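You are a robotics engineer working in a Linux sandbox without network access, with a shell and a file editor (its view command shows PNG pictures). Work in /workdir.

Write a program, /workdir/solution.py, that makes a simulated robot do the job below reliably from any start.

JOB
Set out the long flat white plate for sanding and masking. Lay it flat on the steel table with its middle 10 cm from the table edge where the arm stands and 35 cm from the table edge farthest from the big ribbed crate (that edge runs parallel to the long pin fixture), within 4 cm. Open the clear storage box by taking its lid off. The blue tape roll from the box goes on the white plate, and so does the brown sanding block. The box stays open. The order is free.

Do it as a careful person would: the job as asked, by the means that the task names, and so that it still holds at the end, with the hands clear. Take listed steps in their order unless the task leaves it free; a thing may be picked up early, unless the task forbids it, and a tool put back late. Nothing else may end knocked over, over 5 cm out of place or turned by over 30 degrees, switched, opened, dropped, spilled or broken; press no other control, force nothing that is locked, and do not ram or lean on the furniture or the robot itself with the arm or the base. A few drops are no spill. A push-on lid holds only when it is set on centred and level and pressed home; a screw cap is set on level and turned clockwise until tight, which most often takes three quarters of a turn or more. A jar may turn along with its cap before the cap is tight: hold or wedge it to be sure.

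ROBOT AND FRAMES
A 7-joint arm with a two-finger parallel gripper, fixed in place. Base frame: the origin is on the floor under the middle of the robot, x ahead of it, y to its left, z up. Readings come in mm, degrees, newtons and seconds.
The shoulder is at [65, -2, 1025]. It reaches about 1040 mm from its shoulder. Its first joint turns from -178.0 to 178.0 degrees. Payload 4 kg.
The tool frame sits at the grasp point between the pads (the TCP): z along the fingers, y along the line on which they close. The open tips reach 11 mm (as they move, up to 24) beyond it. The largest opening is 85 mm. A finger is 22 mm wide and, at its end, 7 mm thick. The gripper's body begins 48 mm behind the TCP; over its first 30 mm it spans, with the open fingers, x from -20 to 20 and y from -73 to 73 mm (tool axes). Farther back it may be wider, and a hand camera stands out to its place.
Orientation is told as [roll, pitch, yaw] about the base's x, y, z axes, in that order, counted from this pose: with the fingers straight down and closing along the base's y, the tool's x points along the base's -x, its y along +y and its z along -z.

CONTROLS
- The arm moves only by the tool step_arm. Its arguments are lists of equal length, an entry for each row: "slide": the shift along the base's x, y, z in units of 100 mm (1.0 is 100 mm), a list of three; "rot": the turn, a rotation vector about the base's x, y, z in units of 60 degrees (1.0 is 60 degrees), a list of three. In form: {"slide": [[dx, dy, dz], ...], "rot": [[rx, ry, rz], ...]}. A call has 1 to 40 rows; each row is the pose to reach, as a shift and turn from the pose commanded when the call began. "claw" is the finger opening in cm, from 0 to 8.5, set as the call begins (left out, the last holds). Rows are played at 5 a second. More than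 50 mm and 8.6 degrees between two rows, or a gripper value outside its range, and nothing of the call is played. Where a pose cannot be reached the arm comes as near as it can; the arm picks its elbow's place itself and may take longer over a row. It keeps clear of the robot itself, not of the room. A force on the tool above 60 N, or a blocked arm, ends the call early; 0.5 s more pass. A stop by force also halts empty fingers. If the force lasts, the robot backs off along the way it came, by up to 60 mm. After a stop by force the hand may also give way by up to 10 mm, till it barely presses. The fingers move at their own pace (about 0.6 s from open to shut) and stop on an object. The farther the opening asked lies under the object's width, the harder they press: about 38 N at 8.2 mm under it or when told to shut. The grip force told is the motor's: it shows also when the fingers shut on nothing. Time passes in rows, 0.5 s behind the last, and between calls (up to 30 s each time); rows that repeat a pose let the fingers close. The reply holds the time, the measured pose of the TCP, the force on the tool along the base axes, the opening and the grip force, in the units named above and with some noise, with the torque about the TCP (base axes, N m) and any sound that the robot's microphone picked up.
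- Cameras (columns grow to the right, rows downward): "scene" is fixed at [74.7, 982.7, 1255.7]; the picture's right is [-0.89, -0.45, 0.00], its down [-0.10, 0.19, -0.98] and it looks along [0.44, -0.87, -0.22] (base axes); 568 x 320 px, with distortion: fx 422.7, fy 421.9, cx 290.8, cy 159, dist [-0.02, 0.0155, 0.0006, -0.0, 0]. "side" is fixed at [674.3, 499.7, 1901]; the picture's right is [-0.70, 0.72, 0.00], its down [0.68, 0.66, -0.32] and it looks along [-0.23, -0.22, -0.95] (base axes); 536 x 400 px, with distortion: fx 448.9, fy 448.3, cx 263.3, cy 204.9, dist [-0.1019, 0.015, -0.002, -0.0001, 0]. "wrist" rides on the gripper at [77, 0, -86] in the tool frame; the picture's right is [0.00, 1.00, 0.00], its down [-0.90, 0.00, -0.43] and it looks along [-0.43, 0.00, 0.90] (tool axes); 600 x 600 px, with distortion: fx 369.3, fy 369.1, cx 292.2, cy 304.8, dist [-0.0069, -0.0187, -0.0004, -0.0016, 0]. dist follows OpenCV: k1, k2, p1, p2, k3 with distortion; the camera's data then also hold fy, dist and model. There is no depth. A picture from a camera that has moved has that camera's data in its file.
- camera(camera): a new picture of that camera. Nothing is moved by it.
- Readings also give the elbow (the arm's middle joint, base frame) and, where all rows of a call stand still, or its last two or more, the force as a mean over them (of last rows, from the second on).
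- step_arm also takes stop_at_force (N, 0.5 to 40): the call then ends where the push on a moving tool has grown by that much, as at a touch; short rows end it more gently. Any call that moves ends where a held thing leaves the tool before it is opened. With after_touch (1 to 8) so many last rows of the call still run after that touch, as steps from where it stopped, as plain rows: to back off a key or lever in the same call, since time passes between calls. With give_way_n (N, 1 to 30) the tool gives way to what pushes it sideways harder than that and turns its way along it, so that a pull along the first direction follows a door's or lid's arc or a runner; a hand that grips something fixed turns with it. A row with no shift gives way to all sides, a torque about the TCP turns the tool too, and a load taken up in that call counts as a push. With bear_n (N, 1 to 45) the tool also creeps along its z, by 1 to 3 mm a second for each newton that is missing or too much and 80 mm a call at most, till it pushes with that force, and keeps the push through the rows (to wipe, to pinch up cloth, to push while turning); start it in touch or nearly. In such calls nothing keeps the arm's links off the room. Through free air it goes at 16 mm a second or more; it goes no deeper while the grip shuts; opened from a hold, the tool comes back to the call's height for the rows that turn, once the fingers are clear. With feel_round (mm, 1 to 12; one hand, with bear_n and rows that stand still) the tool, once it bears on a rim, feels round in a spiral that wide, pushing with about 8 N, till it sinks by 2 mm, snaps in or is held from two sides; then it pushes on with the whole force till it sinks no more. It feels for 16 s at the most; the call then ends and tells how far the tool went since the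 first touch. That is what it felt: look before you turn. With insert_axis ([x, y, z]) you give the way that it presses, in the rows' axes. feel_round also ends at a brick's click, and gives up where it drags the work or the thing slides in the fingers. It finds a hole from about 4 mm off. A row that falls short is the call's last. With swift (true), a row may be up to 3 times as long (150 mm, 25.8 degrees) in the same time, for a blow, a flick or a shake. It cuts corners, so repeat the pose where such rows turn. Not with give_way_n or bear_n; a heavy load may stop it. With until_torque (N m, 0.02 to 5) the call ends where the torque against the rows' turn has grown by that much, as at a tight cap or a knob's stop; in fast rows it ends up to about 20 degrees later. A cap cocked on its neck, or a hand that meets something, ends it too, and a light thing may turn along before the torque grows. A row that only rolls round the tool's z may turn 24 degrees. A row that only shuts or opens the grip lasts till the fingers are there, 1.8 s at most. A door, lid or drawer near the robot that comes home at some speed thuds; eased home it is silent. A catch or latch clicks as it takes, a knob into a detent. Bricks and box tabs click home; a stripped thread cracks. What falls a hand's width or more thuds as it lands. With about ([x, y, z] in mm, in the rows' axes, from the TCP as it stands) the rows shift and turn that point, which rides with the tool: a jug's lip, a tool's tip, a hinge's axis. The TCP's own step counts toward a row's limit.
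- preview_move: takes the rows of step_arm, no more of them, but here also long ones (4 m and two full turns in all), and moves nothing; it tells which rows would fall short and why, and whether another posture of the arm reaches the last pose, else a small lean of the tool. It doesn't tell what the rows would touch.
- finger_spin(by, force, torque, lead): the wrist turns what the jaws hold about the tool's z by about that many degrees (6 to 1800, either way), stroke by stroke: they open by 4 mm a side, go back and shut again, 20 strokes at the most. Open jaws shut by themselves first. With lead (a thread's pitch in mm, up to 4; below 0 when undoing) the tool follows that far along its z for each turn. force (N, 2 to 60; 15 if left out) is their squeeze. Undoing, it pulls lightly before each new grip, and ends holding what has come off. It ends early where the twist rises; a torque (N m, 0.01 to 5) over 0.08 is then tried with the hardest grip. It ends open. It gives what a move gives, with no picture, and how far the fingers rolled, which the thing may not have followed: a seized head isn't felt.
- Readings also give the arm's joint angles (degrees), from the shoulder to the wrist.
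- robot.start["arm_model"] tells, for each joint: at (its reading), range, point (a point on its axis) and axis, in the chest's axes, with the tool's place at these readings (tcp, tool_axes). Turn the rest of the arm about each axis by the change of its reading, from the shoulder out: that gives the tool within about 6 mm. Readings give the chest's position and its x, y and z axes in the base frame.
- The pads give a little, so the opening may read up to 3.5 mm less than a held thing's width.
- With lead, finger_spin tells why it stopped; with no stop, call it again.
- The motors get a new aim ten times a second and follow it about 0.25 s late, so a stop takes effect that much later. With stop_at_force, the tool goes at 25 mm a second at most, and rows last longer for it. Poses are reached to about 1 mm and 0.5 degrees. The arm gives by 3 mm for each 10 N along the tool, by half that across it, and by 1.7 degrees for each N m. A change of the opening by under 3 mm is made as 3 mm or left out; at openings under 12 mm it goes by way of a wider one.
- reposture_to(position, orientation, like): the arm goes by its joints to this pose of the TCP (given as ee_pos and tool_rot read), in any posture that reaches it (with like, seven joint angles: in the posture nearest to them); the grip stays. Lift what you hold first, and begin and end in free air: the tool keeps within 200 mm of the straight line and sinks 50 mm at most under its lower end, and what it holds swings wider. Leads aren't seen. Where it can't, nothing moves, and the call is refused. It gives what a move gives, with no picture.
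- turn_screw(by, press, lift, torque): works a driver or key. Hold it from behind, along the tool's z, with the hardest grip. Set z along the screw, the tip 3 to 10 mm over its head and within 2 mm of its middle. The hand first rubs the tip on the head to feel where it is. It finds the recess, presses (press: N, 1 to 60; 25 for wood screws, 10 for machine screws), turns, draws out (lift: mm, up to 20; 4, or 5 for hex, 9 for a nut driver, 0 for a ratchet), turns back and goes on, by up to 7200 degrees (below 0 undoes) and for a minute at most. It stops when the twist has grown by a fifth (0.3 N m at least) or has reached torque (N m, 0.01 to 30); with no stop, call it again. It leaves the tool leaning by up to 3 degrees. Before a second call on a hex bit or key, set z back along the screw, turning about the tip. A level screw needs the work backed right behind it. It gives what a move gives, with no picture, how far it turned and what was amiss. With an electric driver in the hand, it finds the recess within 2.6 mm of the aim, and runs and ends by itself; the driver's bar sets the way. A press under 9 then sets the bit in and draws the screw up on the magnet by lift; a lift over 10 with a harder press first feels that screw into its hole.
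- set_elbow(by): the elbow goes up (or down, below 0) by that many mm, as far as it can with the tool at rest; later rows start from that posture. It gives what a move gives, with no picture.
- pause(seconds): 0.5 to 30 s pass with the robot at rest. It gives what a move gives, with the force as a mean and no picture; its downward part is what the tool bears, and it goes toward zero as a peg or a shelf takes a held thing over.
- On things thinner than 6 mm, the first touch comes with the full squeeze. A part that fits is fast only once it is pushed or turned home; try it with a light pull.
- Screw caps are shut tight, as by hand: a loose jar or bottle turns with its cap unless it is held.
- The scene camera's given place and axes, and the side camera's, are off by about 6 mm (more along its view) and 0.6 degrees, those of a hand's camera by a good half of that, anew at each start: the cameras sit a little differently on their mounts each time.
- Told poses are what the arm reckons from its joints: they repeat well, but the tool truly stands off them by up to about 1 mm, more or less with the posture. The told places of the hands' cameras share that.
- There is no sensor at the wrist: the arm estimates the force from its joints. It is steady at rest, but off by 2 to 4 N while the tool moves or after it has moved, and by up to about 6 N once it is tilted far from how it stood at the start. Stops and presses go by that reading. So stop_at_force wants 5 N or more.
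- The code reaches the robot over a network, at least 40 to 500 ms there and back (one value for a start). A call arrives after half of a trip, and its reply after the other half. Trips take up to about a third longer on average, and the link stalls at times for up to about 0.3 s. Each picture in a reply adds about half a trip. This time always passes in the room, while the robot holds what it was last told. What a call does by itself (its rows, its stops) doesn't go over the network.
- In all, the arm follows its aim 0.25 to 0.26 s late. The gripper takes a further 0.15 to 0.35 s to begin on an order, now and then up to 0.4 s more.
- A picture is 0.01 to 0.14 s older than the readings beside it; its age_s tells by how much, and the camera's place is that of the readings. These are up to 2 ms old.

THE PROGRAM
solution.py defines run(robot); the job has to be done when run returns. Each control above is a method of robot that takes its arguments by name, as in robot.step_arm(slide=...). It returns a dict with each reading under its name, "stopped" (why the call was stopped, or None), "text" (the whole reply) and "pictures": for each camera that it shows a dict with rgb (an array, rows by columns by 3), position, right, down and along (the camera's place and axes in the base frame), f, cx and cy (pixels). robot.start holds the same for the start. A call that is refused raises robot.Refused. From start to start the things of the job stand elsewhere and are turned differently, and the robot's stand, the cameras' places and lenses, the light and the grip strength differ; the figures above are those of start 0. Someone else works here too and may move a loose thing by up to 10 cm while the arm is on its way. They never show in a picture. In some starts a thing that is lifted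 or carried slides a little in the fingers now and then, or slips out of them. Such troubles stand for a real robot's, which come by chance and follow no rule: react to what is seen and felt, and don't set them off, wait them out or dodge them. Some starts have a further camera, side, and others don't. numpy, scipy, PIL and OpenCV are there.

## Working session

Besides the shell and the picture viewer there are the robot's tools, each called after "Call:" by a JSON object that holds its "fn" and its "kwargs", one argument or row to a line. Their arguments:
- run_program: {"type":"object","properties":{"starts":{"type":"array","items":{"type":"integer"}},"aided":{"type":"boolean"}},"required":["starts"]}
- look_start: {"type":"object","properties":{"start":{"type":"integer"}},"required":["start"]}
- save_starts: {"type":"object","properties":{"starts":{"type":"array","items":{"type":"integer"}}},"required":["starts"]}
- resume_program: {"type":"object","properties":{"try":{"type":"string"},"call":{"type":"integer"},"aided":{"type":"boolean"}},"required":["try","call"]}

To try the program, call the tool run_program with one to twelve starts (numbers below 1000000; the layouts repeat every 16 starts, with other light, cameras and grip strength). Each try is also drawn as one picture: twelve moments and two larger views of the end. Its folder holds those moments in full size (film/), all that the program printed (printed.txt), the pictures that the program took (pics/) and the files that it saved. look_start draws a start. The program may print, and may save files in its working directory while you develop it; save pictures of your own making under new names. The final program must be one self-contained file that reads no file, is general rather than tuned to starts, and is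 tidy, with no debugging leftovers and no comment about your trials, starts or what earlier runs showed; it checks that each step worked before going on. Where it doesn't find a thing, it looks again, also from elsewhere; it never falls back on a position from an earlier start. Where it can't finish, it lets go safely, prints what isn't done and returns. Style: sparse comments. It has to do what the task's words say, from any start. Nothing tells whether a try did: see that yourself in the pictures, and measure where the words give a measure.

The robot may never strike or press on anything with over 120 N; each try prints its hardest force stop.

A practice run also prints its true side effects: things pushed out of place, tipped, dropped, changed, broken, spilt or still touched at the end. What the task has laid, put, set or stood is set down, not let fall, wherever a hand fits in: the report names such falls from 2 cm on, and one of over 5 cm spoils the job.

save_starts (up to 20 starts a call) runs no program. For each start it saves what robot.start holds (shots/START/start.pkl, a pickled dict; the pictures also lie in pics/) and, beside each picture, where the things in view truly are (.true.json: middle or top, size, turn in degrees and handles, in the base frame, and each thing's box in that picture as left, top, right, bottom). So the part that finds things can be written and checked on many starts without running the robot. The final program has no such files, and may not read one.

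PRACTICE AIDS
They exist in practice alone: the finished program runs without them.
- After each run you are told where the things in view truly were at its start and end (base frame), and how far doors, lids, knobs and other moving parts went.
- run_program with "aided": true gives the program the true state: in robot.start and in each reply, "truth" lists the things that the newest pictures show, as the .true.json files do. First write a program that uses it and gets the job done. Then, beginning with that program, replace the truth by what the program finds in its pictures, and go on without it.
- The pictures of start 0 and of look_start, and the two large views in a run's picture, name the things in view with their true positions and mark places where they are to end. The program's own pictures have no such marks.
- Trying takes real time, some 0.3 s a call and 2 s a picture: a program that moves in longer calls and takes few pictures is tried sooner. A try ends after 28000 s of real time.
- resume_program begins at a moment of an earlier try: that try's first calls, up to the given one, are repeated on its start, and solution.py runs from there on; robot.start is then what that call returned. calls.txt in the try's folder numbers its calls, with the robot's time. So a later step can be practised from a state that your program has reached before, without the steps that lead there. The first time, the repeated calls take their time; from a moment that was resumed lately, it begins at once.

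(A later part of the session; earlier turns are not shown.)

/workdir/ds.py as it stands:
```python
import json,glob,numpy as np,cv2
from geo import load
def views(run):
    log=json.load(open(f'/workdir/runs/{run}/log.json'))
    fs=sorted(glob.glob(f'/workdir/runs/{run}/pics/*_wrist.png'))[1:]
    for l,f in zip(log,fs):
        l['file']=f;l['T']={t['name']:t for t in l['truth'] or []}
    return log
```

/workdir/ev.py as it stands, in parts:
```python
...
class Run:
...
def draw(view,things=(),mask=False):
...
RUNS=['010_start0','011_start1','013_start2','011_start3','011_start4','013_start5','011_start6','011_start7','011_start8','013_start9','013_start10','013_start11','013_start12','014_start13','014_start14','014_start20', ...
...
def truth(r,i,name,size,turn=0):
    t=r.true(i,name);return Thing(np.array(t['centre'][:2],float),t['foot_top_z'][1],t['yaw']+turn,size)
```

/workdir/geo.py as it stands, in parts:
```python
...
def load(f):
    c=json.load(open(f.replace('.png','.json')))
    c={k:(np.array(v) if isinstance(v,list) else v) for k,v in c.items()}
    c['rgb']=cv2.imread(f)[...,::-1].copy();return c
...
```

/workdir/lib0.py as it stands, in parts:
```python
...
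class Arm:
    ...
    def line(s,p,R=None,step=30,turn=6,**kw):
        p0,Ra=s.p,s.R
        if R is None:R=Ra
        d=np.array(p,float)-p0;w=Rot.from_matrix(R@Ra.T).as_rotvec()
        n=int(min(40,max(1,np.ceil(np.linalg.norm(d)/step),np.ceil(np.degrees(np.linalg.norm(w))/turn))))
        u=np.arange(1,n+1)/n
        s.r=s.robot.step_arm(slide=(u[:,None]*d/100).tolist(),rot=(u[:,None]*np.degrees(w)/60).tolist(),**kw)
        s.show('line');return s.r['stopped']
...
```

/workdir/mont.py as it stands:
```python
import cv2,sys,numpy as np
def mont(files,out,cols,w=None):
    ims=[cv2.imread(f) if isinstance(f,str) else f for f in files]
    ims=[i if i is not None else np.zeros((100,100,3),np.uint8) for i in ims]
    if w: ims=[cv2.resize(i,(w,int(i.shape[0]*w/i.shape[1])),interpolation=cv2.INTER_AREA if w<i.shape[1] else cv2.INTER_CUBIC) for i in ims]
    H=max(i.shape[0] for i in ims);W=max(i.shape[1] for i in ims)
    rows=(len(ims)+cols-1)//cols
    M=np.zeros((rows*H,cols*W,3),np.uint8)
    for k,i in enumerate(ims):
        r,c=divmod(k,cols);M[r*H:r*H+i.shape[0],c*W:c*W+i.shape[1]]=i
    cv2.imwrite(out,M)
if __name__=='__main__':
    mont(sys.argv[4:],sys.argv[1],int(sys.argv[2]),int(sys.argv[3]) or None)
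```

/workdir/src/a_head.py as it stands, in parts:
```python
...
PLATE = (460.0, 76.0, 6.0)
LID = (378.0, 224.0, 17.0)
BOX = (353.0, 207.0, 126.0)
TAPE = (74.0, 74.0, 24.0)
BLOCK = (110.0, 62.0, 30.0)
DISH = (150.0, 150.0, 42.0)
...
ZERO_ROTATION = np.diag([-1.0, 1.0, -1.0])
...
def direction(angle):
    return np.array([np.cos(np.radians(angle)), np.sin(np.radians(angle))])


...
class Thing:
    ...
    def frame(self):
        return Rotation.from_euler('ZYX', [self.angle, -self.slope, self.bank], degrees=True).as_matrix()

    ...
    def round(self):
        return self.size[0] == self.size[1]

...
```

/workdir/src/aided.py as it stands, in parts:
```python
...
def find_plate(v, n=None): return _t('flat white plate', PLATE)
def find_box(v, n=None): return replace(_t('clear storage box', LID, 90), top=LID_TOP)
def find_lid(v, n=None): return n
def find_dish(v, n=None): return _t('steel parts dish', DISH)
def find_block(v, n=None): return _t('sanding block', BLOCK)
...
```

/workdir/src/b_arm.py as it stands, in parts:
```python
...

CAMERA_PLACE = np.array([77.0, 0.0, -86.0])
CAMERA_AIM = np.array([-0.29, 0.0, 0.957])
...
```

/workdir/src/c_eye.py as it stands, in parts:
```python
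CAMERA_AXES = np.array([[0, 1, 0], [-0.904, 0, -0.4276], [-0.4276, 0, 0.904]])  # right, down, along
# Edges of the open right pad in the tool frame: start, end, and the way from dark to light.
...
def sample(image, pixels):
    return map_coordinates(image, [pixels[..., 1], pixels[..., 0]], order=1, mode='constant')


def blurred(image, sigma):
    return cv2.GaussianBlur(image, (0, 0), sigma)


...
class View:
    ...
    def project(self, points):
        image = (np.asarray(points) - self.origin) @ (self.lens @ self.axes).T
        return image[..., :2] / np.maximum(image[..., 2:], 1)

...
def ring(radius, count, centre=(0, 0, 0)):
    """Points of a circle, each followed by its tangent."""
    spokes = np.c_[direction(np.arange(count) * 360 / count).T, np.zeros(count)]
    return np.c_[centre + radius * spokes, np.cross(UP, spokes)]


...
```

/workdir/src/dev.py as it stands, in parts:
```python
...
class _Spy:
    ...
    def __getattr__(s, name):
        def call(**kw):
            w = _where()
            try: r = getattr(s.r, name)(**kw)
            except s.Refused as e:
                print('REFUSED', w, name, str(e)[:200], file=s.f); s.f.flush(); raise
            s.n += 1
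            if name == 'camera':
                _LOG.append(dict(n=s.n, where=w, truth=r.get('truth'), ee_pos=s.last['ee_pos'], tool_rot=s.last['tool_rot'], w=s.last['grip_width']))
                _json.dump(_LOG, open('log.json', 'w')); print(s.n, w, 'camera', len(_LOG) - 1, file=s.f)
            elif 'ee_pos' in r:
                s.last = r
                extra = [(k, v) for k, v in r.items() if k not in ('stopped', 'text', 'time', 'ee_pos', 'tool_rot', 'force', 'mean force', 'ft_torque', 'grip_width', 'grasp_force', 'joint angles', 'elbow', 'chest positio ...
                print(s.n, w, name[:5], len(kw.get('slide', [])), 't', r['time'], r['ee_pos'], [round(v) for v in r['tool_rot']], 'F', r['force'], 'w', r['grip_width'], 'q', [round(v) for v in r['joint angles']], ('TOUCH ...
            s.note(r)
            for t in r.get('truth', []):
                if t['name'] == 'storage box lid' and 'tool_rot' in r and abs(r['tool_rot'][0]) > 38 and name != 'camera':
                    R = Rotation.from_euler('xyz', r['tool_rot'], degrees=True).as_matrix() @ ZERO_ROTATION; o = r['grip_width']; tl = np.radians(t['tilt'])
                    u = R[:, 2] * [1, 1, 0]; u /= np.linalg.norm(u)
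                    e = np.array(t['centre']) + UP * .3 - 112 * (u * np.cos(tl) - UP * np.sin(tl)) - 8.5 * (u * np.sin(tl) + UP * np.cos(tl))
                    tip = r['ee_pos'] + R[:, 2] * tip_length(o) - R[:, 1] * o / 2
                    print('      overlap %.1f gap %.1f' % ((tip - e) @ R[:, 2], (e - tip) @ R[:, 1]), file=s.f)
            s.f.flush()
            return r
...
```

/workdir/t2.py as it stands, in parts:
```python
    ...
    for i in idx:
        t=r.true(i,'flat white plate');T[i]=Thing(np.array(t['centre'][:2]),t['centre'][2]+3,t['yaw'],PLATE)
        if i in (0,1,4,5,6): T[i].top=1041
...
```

View /workdir/v/a.png

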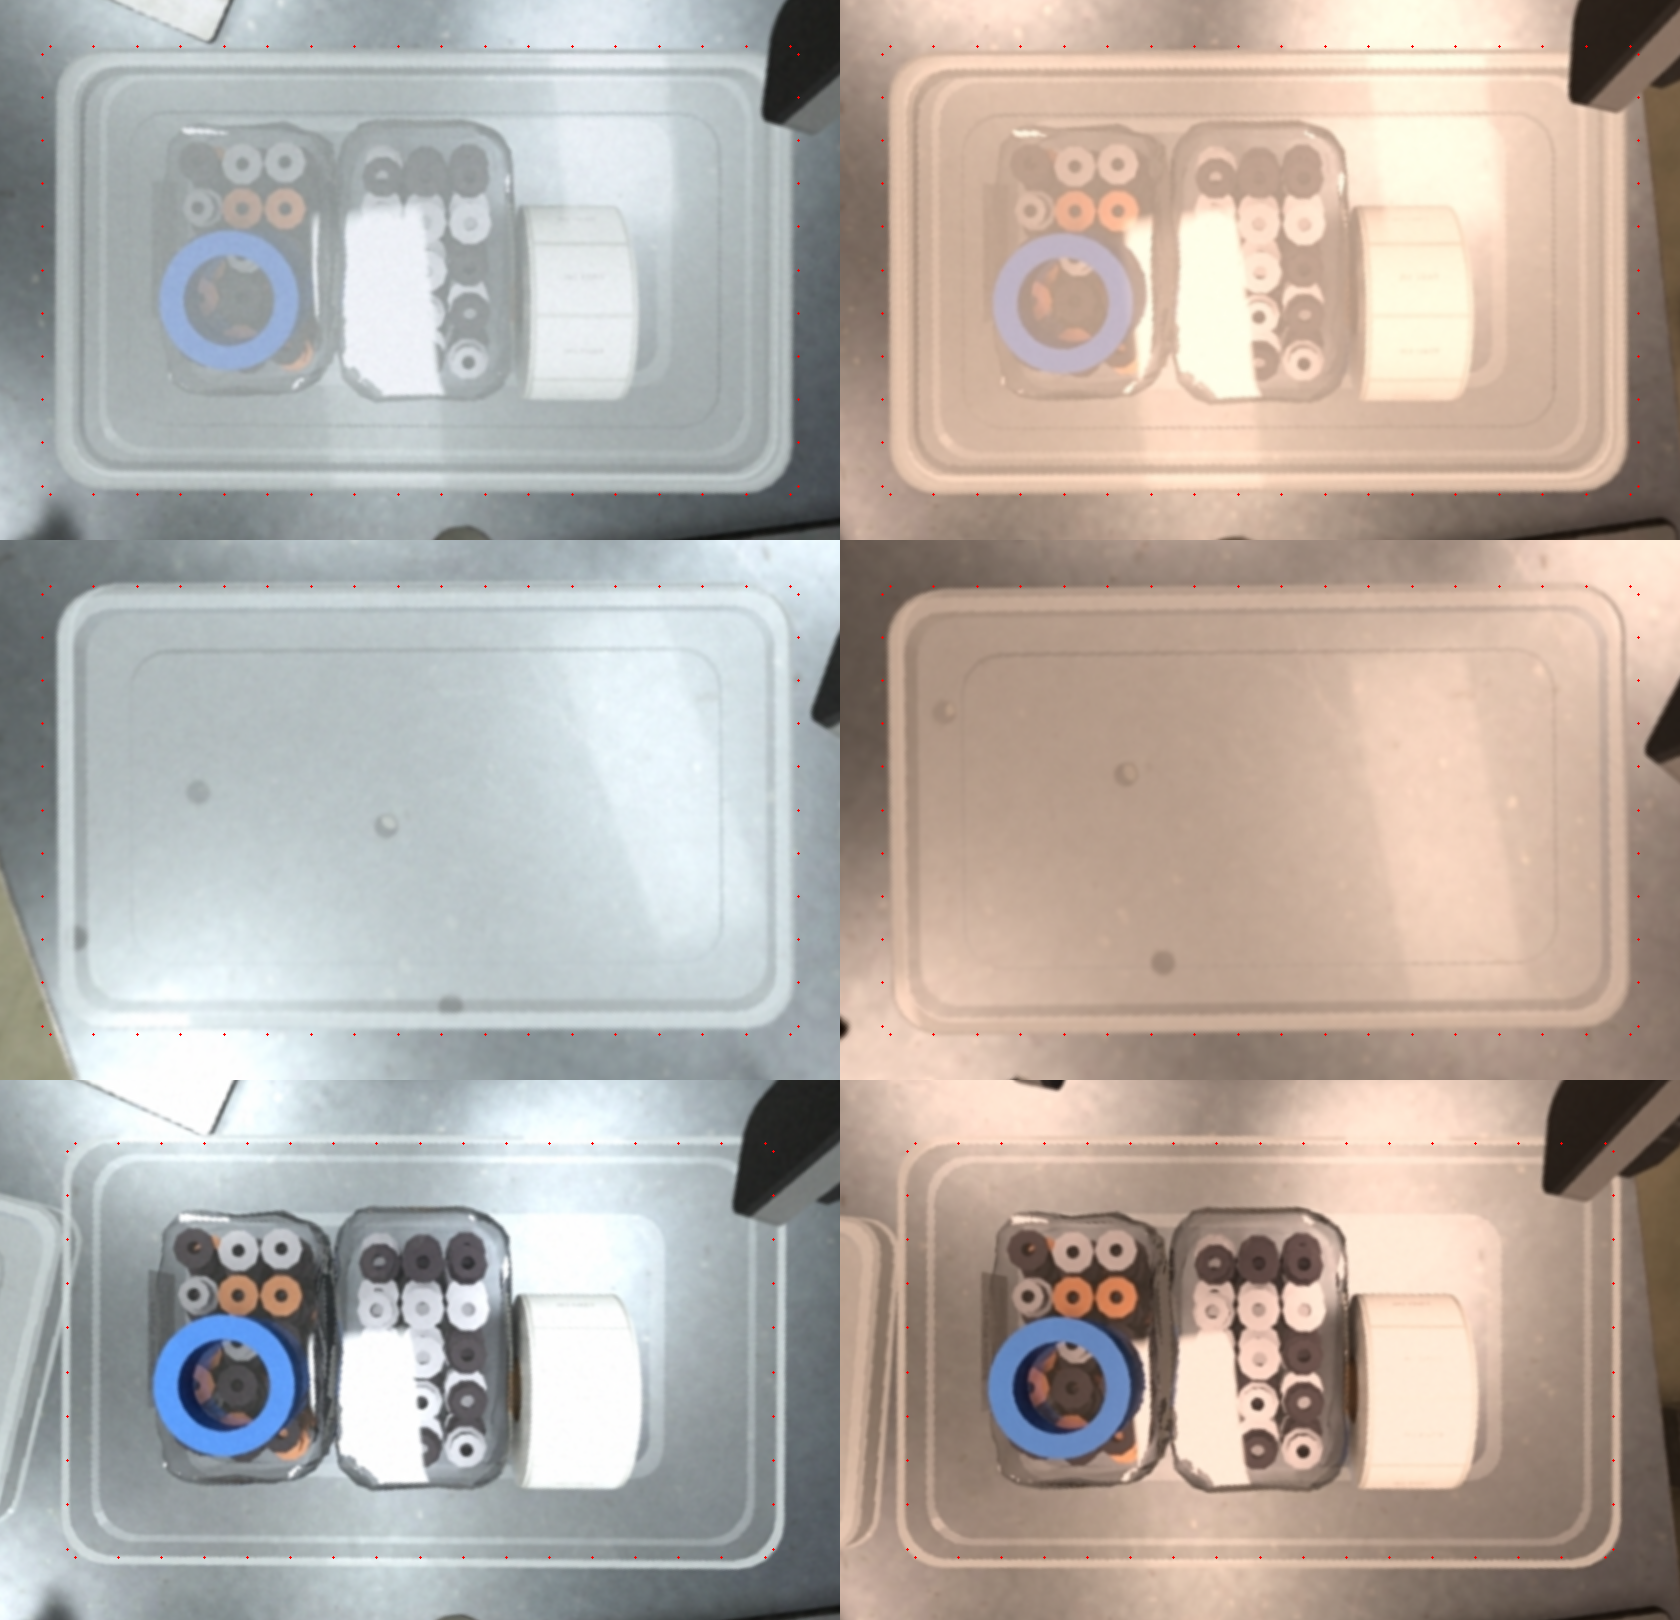

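```bash
cd /workdir && cat > t3.py <<'E'
exec(open('ev.py').read())
import matplotlib; matplotlib.use('Agg'); import matplotlib.pyplot as plt
offs=np.arange(-60,10,0.5);zs=np.arange(-45,8,1.5)
acc={}
for n in RUNS:
    r=Run(n)
    if len(r.log)<17: continue
    for key,idx,name in (('closed',(9,10,11),'storage box lid'),('lid',(13,14,15,23),'storage box lid'),('box',(13,14,15,16,19),'clear storage box')):
        for i in idx:
            if i>=len(r.log) or name not in r.log[i]['T']: continue
            T=truth(r,i,name,LID if 'lid' in name else BOX,90);v=r[i];g=v.rgb.mean(2)
            for ax in (0,1):
                for side in (-1,1):
                    s=np.linspace(-1,1,30)*(T.size[1-ax]/2-60)
                    P=np.zeros((len(zs),len(offs),30,3));P[...,ax]=side*(T.size[ax]/2+offs)[None,:,None];P[...,1-ax]=s;P[...,2]=zs[:,None,None]
                    px=v.project(T.centre+P@T.frame.T);I=sample(g,px);F=sample(v.free,px)>0.99
                    d=np.tanh((I[:,2:]-I[:,:-2])/4);f=F[:,2:]&F[:,:-2]
                    a=acc.setdefault((key,ax),[0,0]);a[0]+=(d*f).sum(2);a[1]+=f.sum(2)
fig,axs=plt.subplots(3,2,figsize=(16,13))
for k,key in enumerate(('closed','lid','box')):
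    for ax in (0,1):
        a=acc[key,ax];axs[k,ax].imshow(a[0]/a[1],extent=(offs[1]-.25,offs[-2]+.25,zs[0]-.75,zs[-1]+.75),origin='lower',cmap='RdBu_r',vmin=-.8,vmax=.8,aspect='auto');axs[k,ax].set_title(f'{key} axis {ax}');axs[k,ax].set_xticks(range(-60,10,5));axs[k,ax].grid(alpha=.3)
plt.tight_layout();plt.savefig('v/a.png',dpi=90)
E
python3 t3.py
```

```text
Traceback (most recent call last):
  File "/workdir/t3.py", line 2, in <module>
    import matplotlib; matplotlib.use('Agg'); import matplotlib.pyplot as plt
    ^^^^^^^^^^^^^^^^^
ModuleNotFoundError: No module named 'matplotlib'
```

View /workdir/v/a.png

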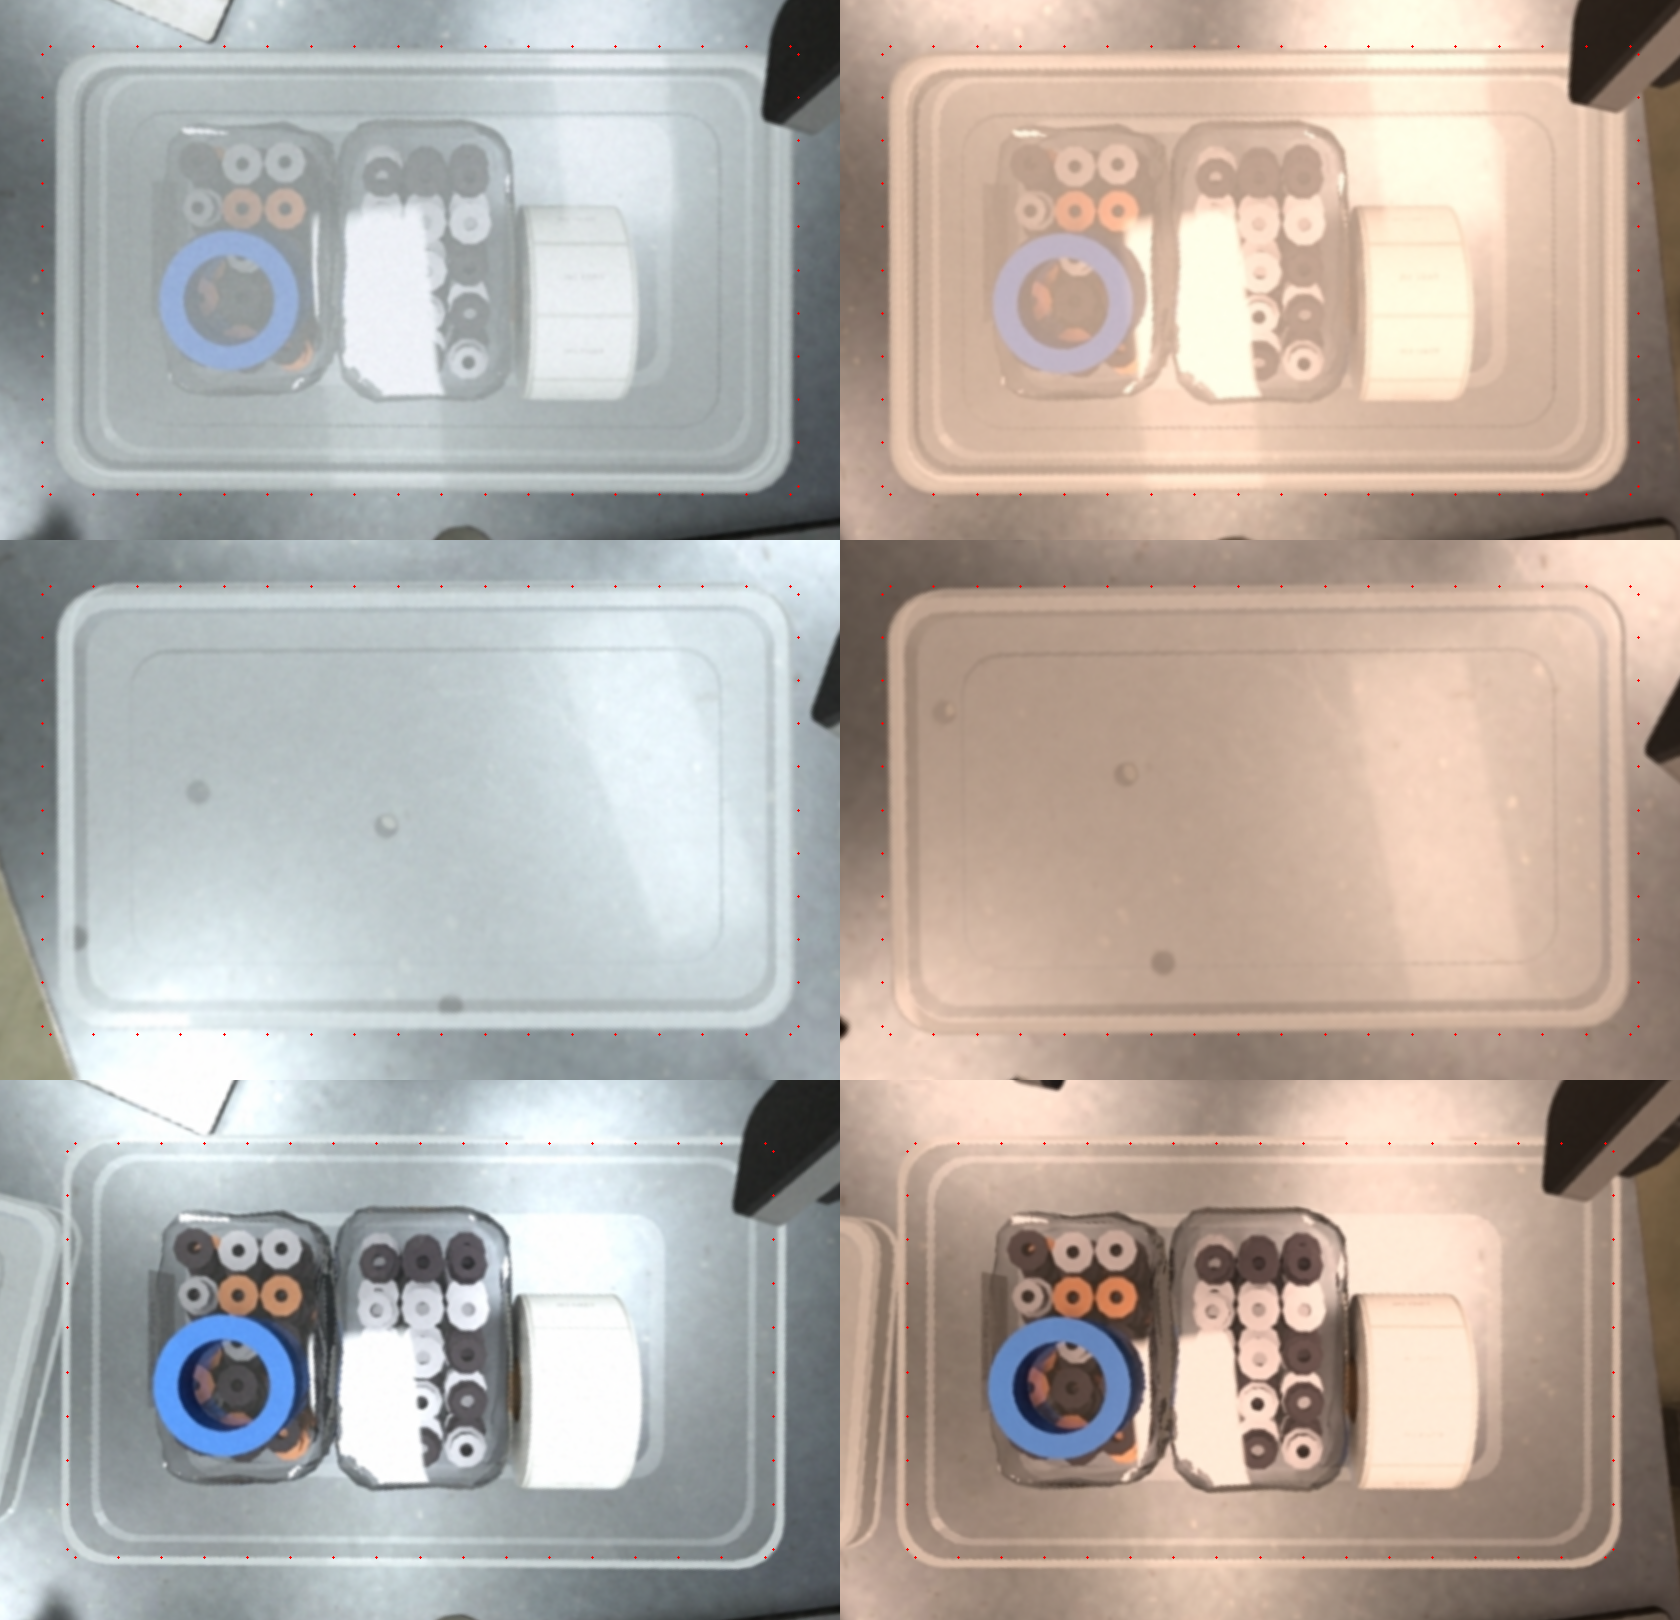

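```bash
cd /workdir && python3 - <<'E'
s=open('t3.py').read()
s=s.replace("import matplotlib; matplotlib.use('Agg'); import matplotlib.pyplot as plt\n","")
s=s[:s.index('fig,axs')]+'''
ims=[]
for key in ('closed','lid','box'):
    for ax in (0,1):
        a=acc[key,ax];m=(a[0]/a[1])[::-1]/0.7
        im=np.dstack([255-255*m.clip(0,1),255-255*np.abs(m).clip(0,1),255-255*(-m).clip(0,1)]).astype(np.uint8)
        im=cv2.resize(im,None,fx=4,fy=8,interpolation=cv2.INTER_NEAREST)
        for o in range(-55,10,5):
            x=int((o-offs[1])*8+2);cv2.line(im,(x,0),(x,8),0);cv2.putText(im,str(o),(x-10,20),0,.35,0)
        for z in range(-40,6,10):
            y=int((zs[-1]-z)/1.5*8+4);cv2.line(im,(0,y),(600,y),(160,160,160));cv2.putText(im,str(z),(2,y),0,.35,0)
        cv2.putText(im,f'{key} {ax}',(40,270),0,.6,0);ims.append(im)
mont(ims,'v/a.png',2)
'''
open('t3.py','w').write(s)
E
python3 t3.py
```

```text
(no output)
```

View /workdir/v/a.png

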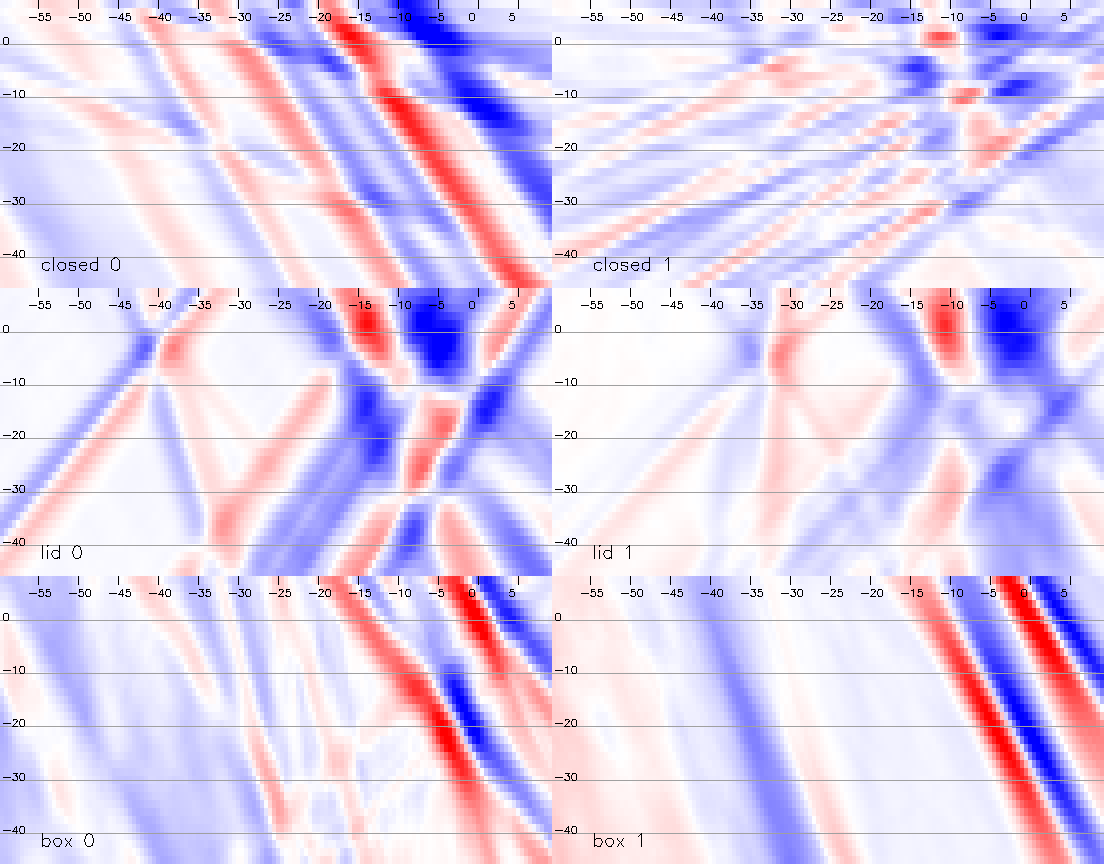

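```bash
cd /workdir && python3 - <<'E'
exec(open('ev.py').read())
def tints(v):
    logs=np.log(blurred(v.rgb,1.5)+12)
    rg,gb=(d-np.median(d[v.free>0]) for d in (logs[...,0]-logs[...,1],logs[...,1]-logs[...,2]))
    return rg,gb
ims=[]
for n,i in (('011_start1',1),('014_start13',1),('014_start13',14),('014_start13',20),('013_start10',16),('011_start6',23)):
    r=Run(n);v=r[i];rg,gb=tints(v)
    ims.append(draw(v))
    ims.append((np.dstack([np.minimum(-rg,-gb)*800,0*rg+60*(np.minimum(rg,gb)>0.14),np.minimum(rg,gb)*800]).clip(0,255)*v.free[...,None]).astype(np.uint8))
mont(ims,'v/a.png',4,380)
for n in RUNS:
    r=Run(n)
    if len(r.log)<21: continue
    o=[]
    for i,name,size,off in ((9,'tape roll',TAPE,30),(15,'tape roll',TAPE,30),(19,'sanding block',BLOCK,0),(20,'sanding block',BLOCK,0),(3,'sanding block',BLOCK,0)):
        T=truth(r,i,name,size);rg,gb=tints(r[i]);P=ring(off or 20,16,T.centre)[:,:3];px=r[i].project(P)
        o.append('%.2f %.2f'%(np.median(sample(rg,px)),np.median(sample(gb,px))))
    print(n,' | '.join(o),np.median(r[1].rgb.reshape(-1,3),0).round())
E
```

```text
010_start0 -0.09 -0.19 | -0.38 -0.41 | 0.25 0.36 | 0.26 0.36 | 0.24 0.36 [117. 140. 148.]
011_start1 -0.09 -0.18 | -0.40 -0.42 | 0.25 0.36 | 0.24 0.36 | 0.25 0.37 [146. 152. 153.]
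013_start2 -0.09 -0.18 | -0.38 -0.41 | 0.25 0.35 | 0.23 0.34 | 0.25 0.36 [128. 128. 131.]
011_start3 -0.09 -0.18 | -0.38 -0.40 | 0.26 0.36 | 0.27 0.38 | 0.24 0.36 [148. 151. 148.]
013_start5 -0.08 -0.17 | -0.38 -0.40 | 0.25 0.35 | 0.25 0.37 | 0.23 0.33 [141. 145. 145.]
011_start6 -0.08 -0.17 | -0.37 -0.41 | 0.25 0.36 | 0.26 0.37 | 0.23 0.35 [151. 149. 143.]
011_start7 -0.08 -0.17 | -0.36 -0.40 | 0.24 0.36 | 0.26 0.37 | 0.24 0.37 [145. 143. 136.]
011_start8 -0.08 -0.17 | -0.36 -0.40 | 0.26 0.36 | 0.25 0.37 | 0.23 0.35 [160. 161. 157.]
013_start10 -0.09 -0.19 | -0.38 -0.41 | 0.27 0.37 | 0.28 0.37 | 0.25 0.37 [150. 150. 141.]
013_start11 -0.10 -0.18 | -0.36 -0.38 | 0.26 0.34 | 0.26 0.37 | 0.22 0.34 [166. 173. 172.]
014_start13 -0.08 -0.18 | -0.37 -0.41 | 0.23 0.35 | 0.27 0.37 | 0.24 0.35 [152. 130. 115.]
014_start14 -0.08 -0.16 | -0.37 -0.37 | 0.26 0.36 | 0.26 0.37 | 0.25 0.36 [146. 154. 159.]
014_start20 -0.08 -0.16 | -0.37 -0.40 | 0.26 0.35 | 0.26 0.38 | 0.24 0.35 [137. 143. 144.]
014_start23 -0.08 -0.17 | -0.37 -0.41 | 0.23 0.34 | 0.24 0.36 | 0.24 0.33 [134. 136. 135.]
014_start28 -0.09 -0.18 | -0.39 -0.41 | 0.26 0.35 | 0.27 0.37 | 0.24 0.35 [114. 118. 117.]
```

View /workdir/v/a.png

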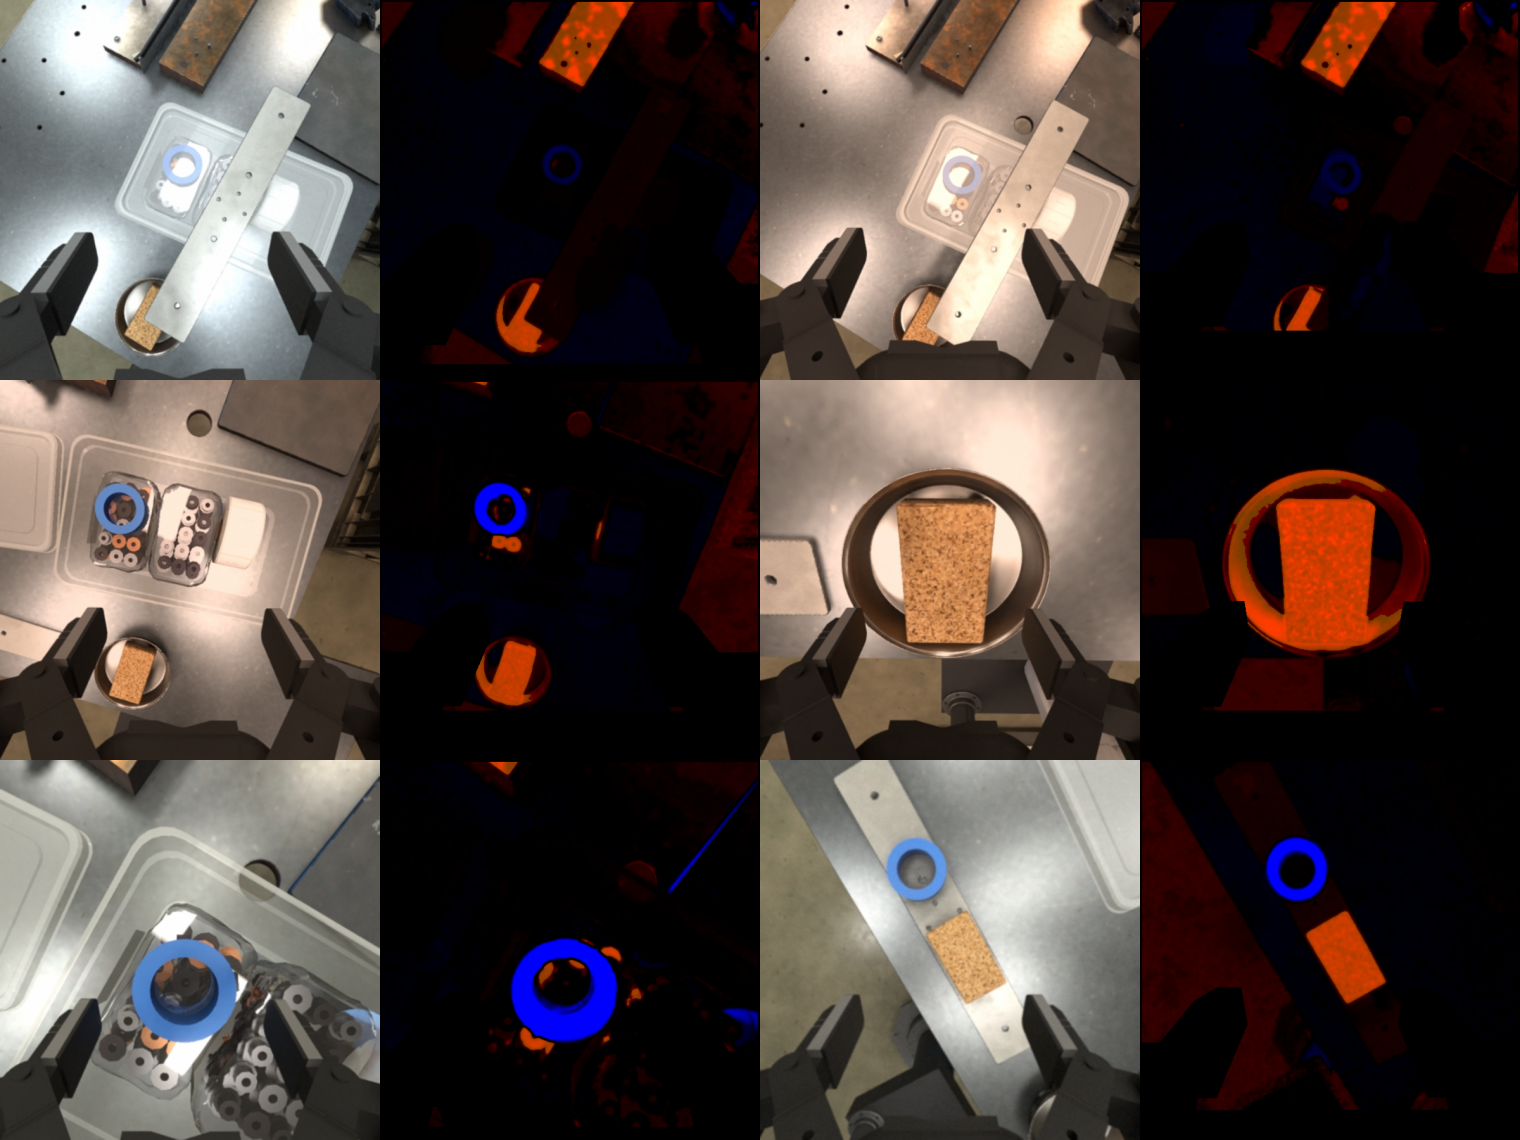

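```bash
cd /workdir && python3 - <<'E'
exec(open('ev.py').read())
np.set_printoptions(suppress=True,precision=3,linewidth=200)
for n in RUNS:
    r=Run(n);l=r.log[1];p=load(l['file'])
    R=Rotation.from_euler('xyz',l['tool_rot'],degrees=True).as_matrix()@ZERO_ROTATION
    print(n,(R.T@(np.array(p['position'])-l['ee_pos'])).round(1),R.T@p['along'],R.T@p['right'],p['f'],p['cx'],p['cy'],p['rgb'].shape[:2],r.err.round(1))
E
```

```text
010_start0 [ 76.6   0.7 -85.4] [-0.429 -0.001  0.903] [0.    1.    0.001] 369.3 292.2 304.8 (600, 600) [-1.6  3.6  1.8  0.1  0.  -0.2]
011_start1 [ 76.8   0.5 -85.2] [-0.43   0.     0.903] [ 0.  1. -0.] 369.3 292.2 304.8 (600, 600) [-4.3  1.   4.4 -0.1  0.  -0. ]
013_start2 [ 76.6  -0.7 -86.1] [-0.427  0.001  0.904] [-0.     1.    -0.001] 369.3 292.2 304.8 (600, 600) [-0.5  1.3 -0.  -0.1 -0.  -0.1]
011_start3 [ 76.9  -0.  -85.2] [-0.432 -0.001  0.902] [0.    1.    0.001] 369.3 292.2 304.8 (600, 600) [-1.1  1.1  1.   0.2  0.  -0.3]
011_start4 [ 76.1  -0.1 -86. ] [-0.43  -0.     0.903] [-0.  1.  0.] 369.3 292.2 304.8 (600, 600) [-0.1  0.8 -0.4  0.  -0.  -0. ]
013_start5 [ 76.7  -0.1 -85.4] [-0.429 -0.001  0.903] [-0.001  1.     0.001] 369.3 292.2 304.8 (600, 600) [-2.7 -2.2  2.9 -0.3  0.1  0. ]
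011_start6 [ 76.3  -0.3 -85.8] [-0.43  -0.001  0.903] [-0.     1.     0.001] 369.3 292.2 304.8 (600, 600) [ 1.5  1.2 -1.7 -0.   0.  -0. ]
011_start7 [ 77.2  -0.  -85.7] [-0.43  -0.001  0.903] [-0.  1.  0.] 369.3 292.2 304.8 (600, 600) [-3.1 -4.8  2.6 -0.4 -0.1  0. ]
011_start8 [ 76.2  -0.3 -85.9] [-0.431 -0.     0.902] [0.001 1.    0.001] 369.3 292.2 304.8 (600, 600) [-1.2 -0.9  1.2  0.   0.1 -0.3]
013_start9 [ 76.2  -0.2 -85.9] [-0.43  -0.001  0.903] [-0.002  1.    -0.   ] 369.3 292.2 304.8 (600, 600) [ 0.4 -3.5  3.8 -0.3  0.1 -0. ]
013_start10 [ 76.4   0.5 -85.6] [-0.43   0.001  0.903] [-0.     1.    -0.001] 369.3 292.2 304.8 (600, 600) [ 1.6  1.2  1.8  0.   0.1 -0.2]
013_start11 [ 77.1   0.5 -85.4] [-0.432 -0.     0.902] [-0.  1.  0.] 369.3 292.2 304.8 (600, 600) [ 0.8 -1.2 -1.3 -0.1 -0.  -0. ]
013_start12 [ 76.6  -0.8 -85.9] [-0.431  0.002  0.902] [ 0.001  1.    -0.002] 369.3 292.2 304.8 (600, 600) [-2.8 -2.5  4.2  0.1  0.1 -0.3]
014_start13 [ 76.7  -0.1 -85.1] [-0.43  -0.001  0.903] [0.    1.    0.001] 369.3 292.2 304.8 (600, 600) [ 0.6  0.6 -5.6  0.1 -0.  -0.1]
014_start14 [ 76.3  -0.1 -86. ] [-0.43   0.002  0.903] [ 0.002  1.    -0.001] 369.3 292.2 304.8 (600, 600) [ 0.7 -5.  -1.4  0.1  0.  -0.1]
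014_start20 [ 76.7   0.2 -85.8] [-0.429 -0.     0.903] [-0.  1.  0.] 369.3 292.2 304.8 (600, 600) [ 4.2  1.4 -6.1 -0.3  0.   0. ]
014_start23 [ 76.   -0.2 -86.1] [-0.43  -0.001  0.903] [-0.001  1.     0.001] 369.3 292.2 304.8 (600, 600) [-1.4 -1.9  6.1 -0.   0.  -0. ]
014_start28 [ 75.8  -0.  -85.7] [-0.429 -0.     0.903] [-0.002  1.    -0.001] 369.3 292.2 304.8 (600, 600) [ 2.4  5.6 -5.7  0.  -0.  -0. ]
```

```bash
cd /workdir && sed -i 's/\[\[0, 1, 0\], \[-0.904, 0, -0.4276\], \[-0.4276, 0, 0.904\]\]/[[0, 1, 0], [-0.9028, 0, -0.43], [-0.43, 0, 0.9028]]/' src/c_eye.py && sed -i 's/CAMERA_PLACE = np.array(\[77.0, 0.0, -86.0\])/CAMERA_PLACE = np.array([76.5, 0.0, -85.7])/' src/b_arm.py && cat > t4.py <<'E'
exec(open('ev.py').read())
offs=np.arange(-25,10,0.25);zs=np.arange(-45,12,1.5)
acc={}
def add(key,v,T,P):
    px=v.project(T.centre+P@T.frame.T);I=np.stack([sample(v.rgb[...,c],px) for c in range(3)],-1);F=sample(v.free,px)>0.99
    d=np.tanh(np.linalg.norm(I[:,2:]-I[:,:-2],axis=-1)/25);f=F[:,2:]&F[:,:-2]
    a=acc.setdefault(key,[0,0]);a[0]+=(d*f).sum(2);a[1]+=f.sum(2)
for n in RUNS:
    r=Run(n)
    if len(r.log)<24: continue
    for key,idx,name,size in (('tape',(14,15,16,23),'tape roll',TAPE),('dish',(3,9,19,20),'steel parts dish',DISH)):
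        for i in idx:
            if name not in r.log[i]['T']: continue
            T=truth(r,i,name,size);u=direction(np.arange(0,360,10)).T
            P=np.zeros((len(zs),len(offs),36,3));P[...,:2]=(size[0]/2+offs)[None,:,None,None]*u;P[...,2]=zs[:,None,None]
            add(key,r[i],T,P)
    for key,idx,name,size in (('block',(19,20,23),'sanding block',BLOCK),('plate',(1,4,5,8),'flat white plate',PLATE)):
      for i in idx:
        T=truth(r,i,name,size)
        for ax in (0,1):
            for side in (-1,1):
                s=np.linspace(-1,1,30)*(T.size[1-ax]/2-8)
                P=np.zeros((len(zs),len(offs),30,3));P[...,ax]=side*(T.size[ax]/2+offs)[None,:,None];P[...,1-ax]=s;P[...,2]=zs[:,None,None]
                add(key+str(ax),r[i],T,P)
ims=[]
for key,a in acc.items():
    m=(a[0]/a[1])[::-1];m=m/m.max()
    im=cv2.applyColorMap((m*255).astype(np.uint8),cv2.COLORMAP_TURBO)
    im=cv2.resize(im,None,fx=4,fy=6,interpolation=cv2.INTER_NEAREST)
    for o in range(-20,10,5):
        x=int((o-offs[1])*16+2);cv2.line(im,(x,0),(x,300),(200,200,200));cv2.putText(im,str(o),(x-10,220),0,.35,(255,255,255))
    for z in range(-40,11,10):
        y=int((zs[-1]-z)/1.5*6+3);cv2.line(im,(0,y),(600,y),(160,160,160));cv2.putText(im,str(z),(2,y),0,.35,(255,255,255))
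    cv2.putText(im,f'{key}',(40,200),0,.6,(255,255,255));ims.append(im)
    k=np.unravel_index(m[::-1].argmax(),m.shape);print(key,zs[k[0]],offs[1+k[1]])
mont(ims,'v/a.png',2)
E
python3 t4.py
```

```text
tape 0.0 -12.25
dish -30.0 -11.5
block0 -3.0 0.0
block1 -3.0 -0.25
plate0 6.0 -4.75
plate1 0.0 -0.75
```

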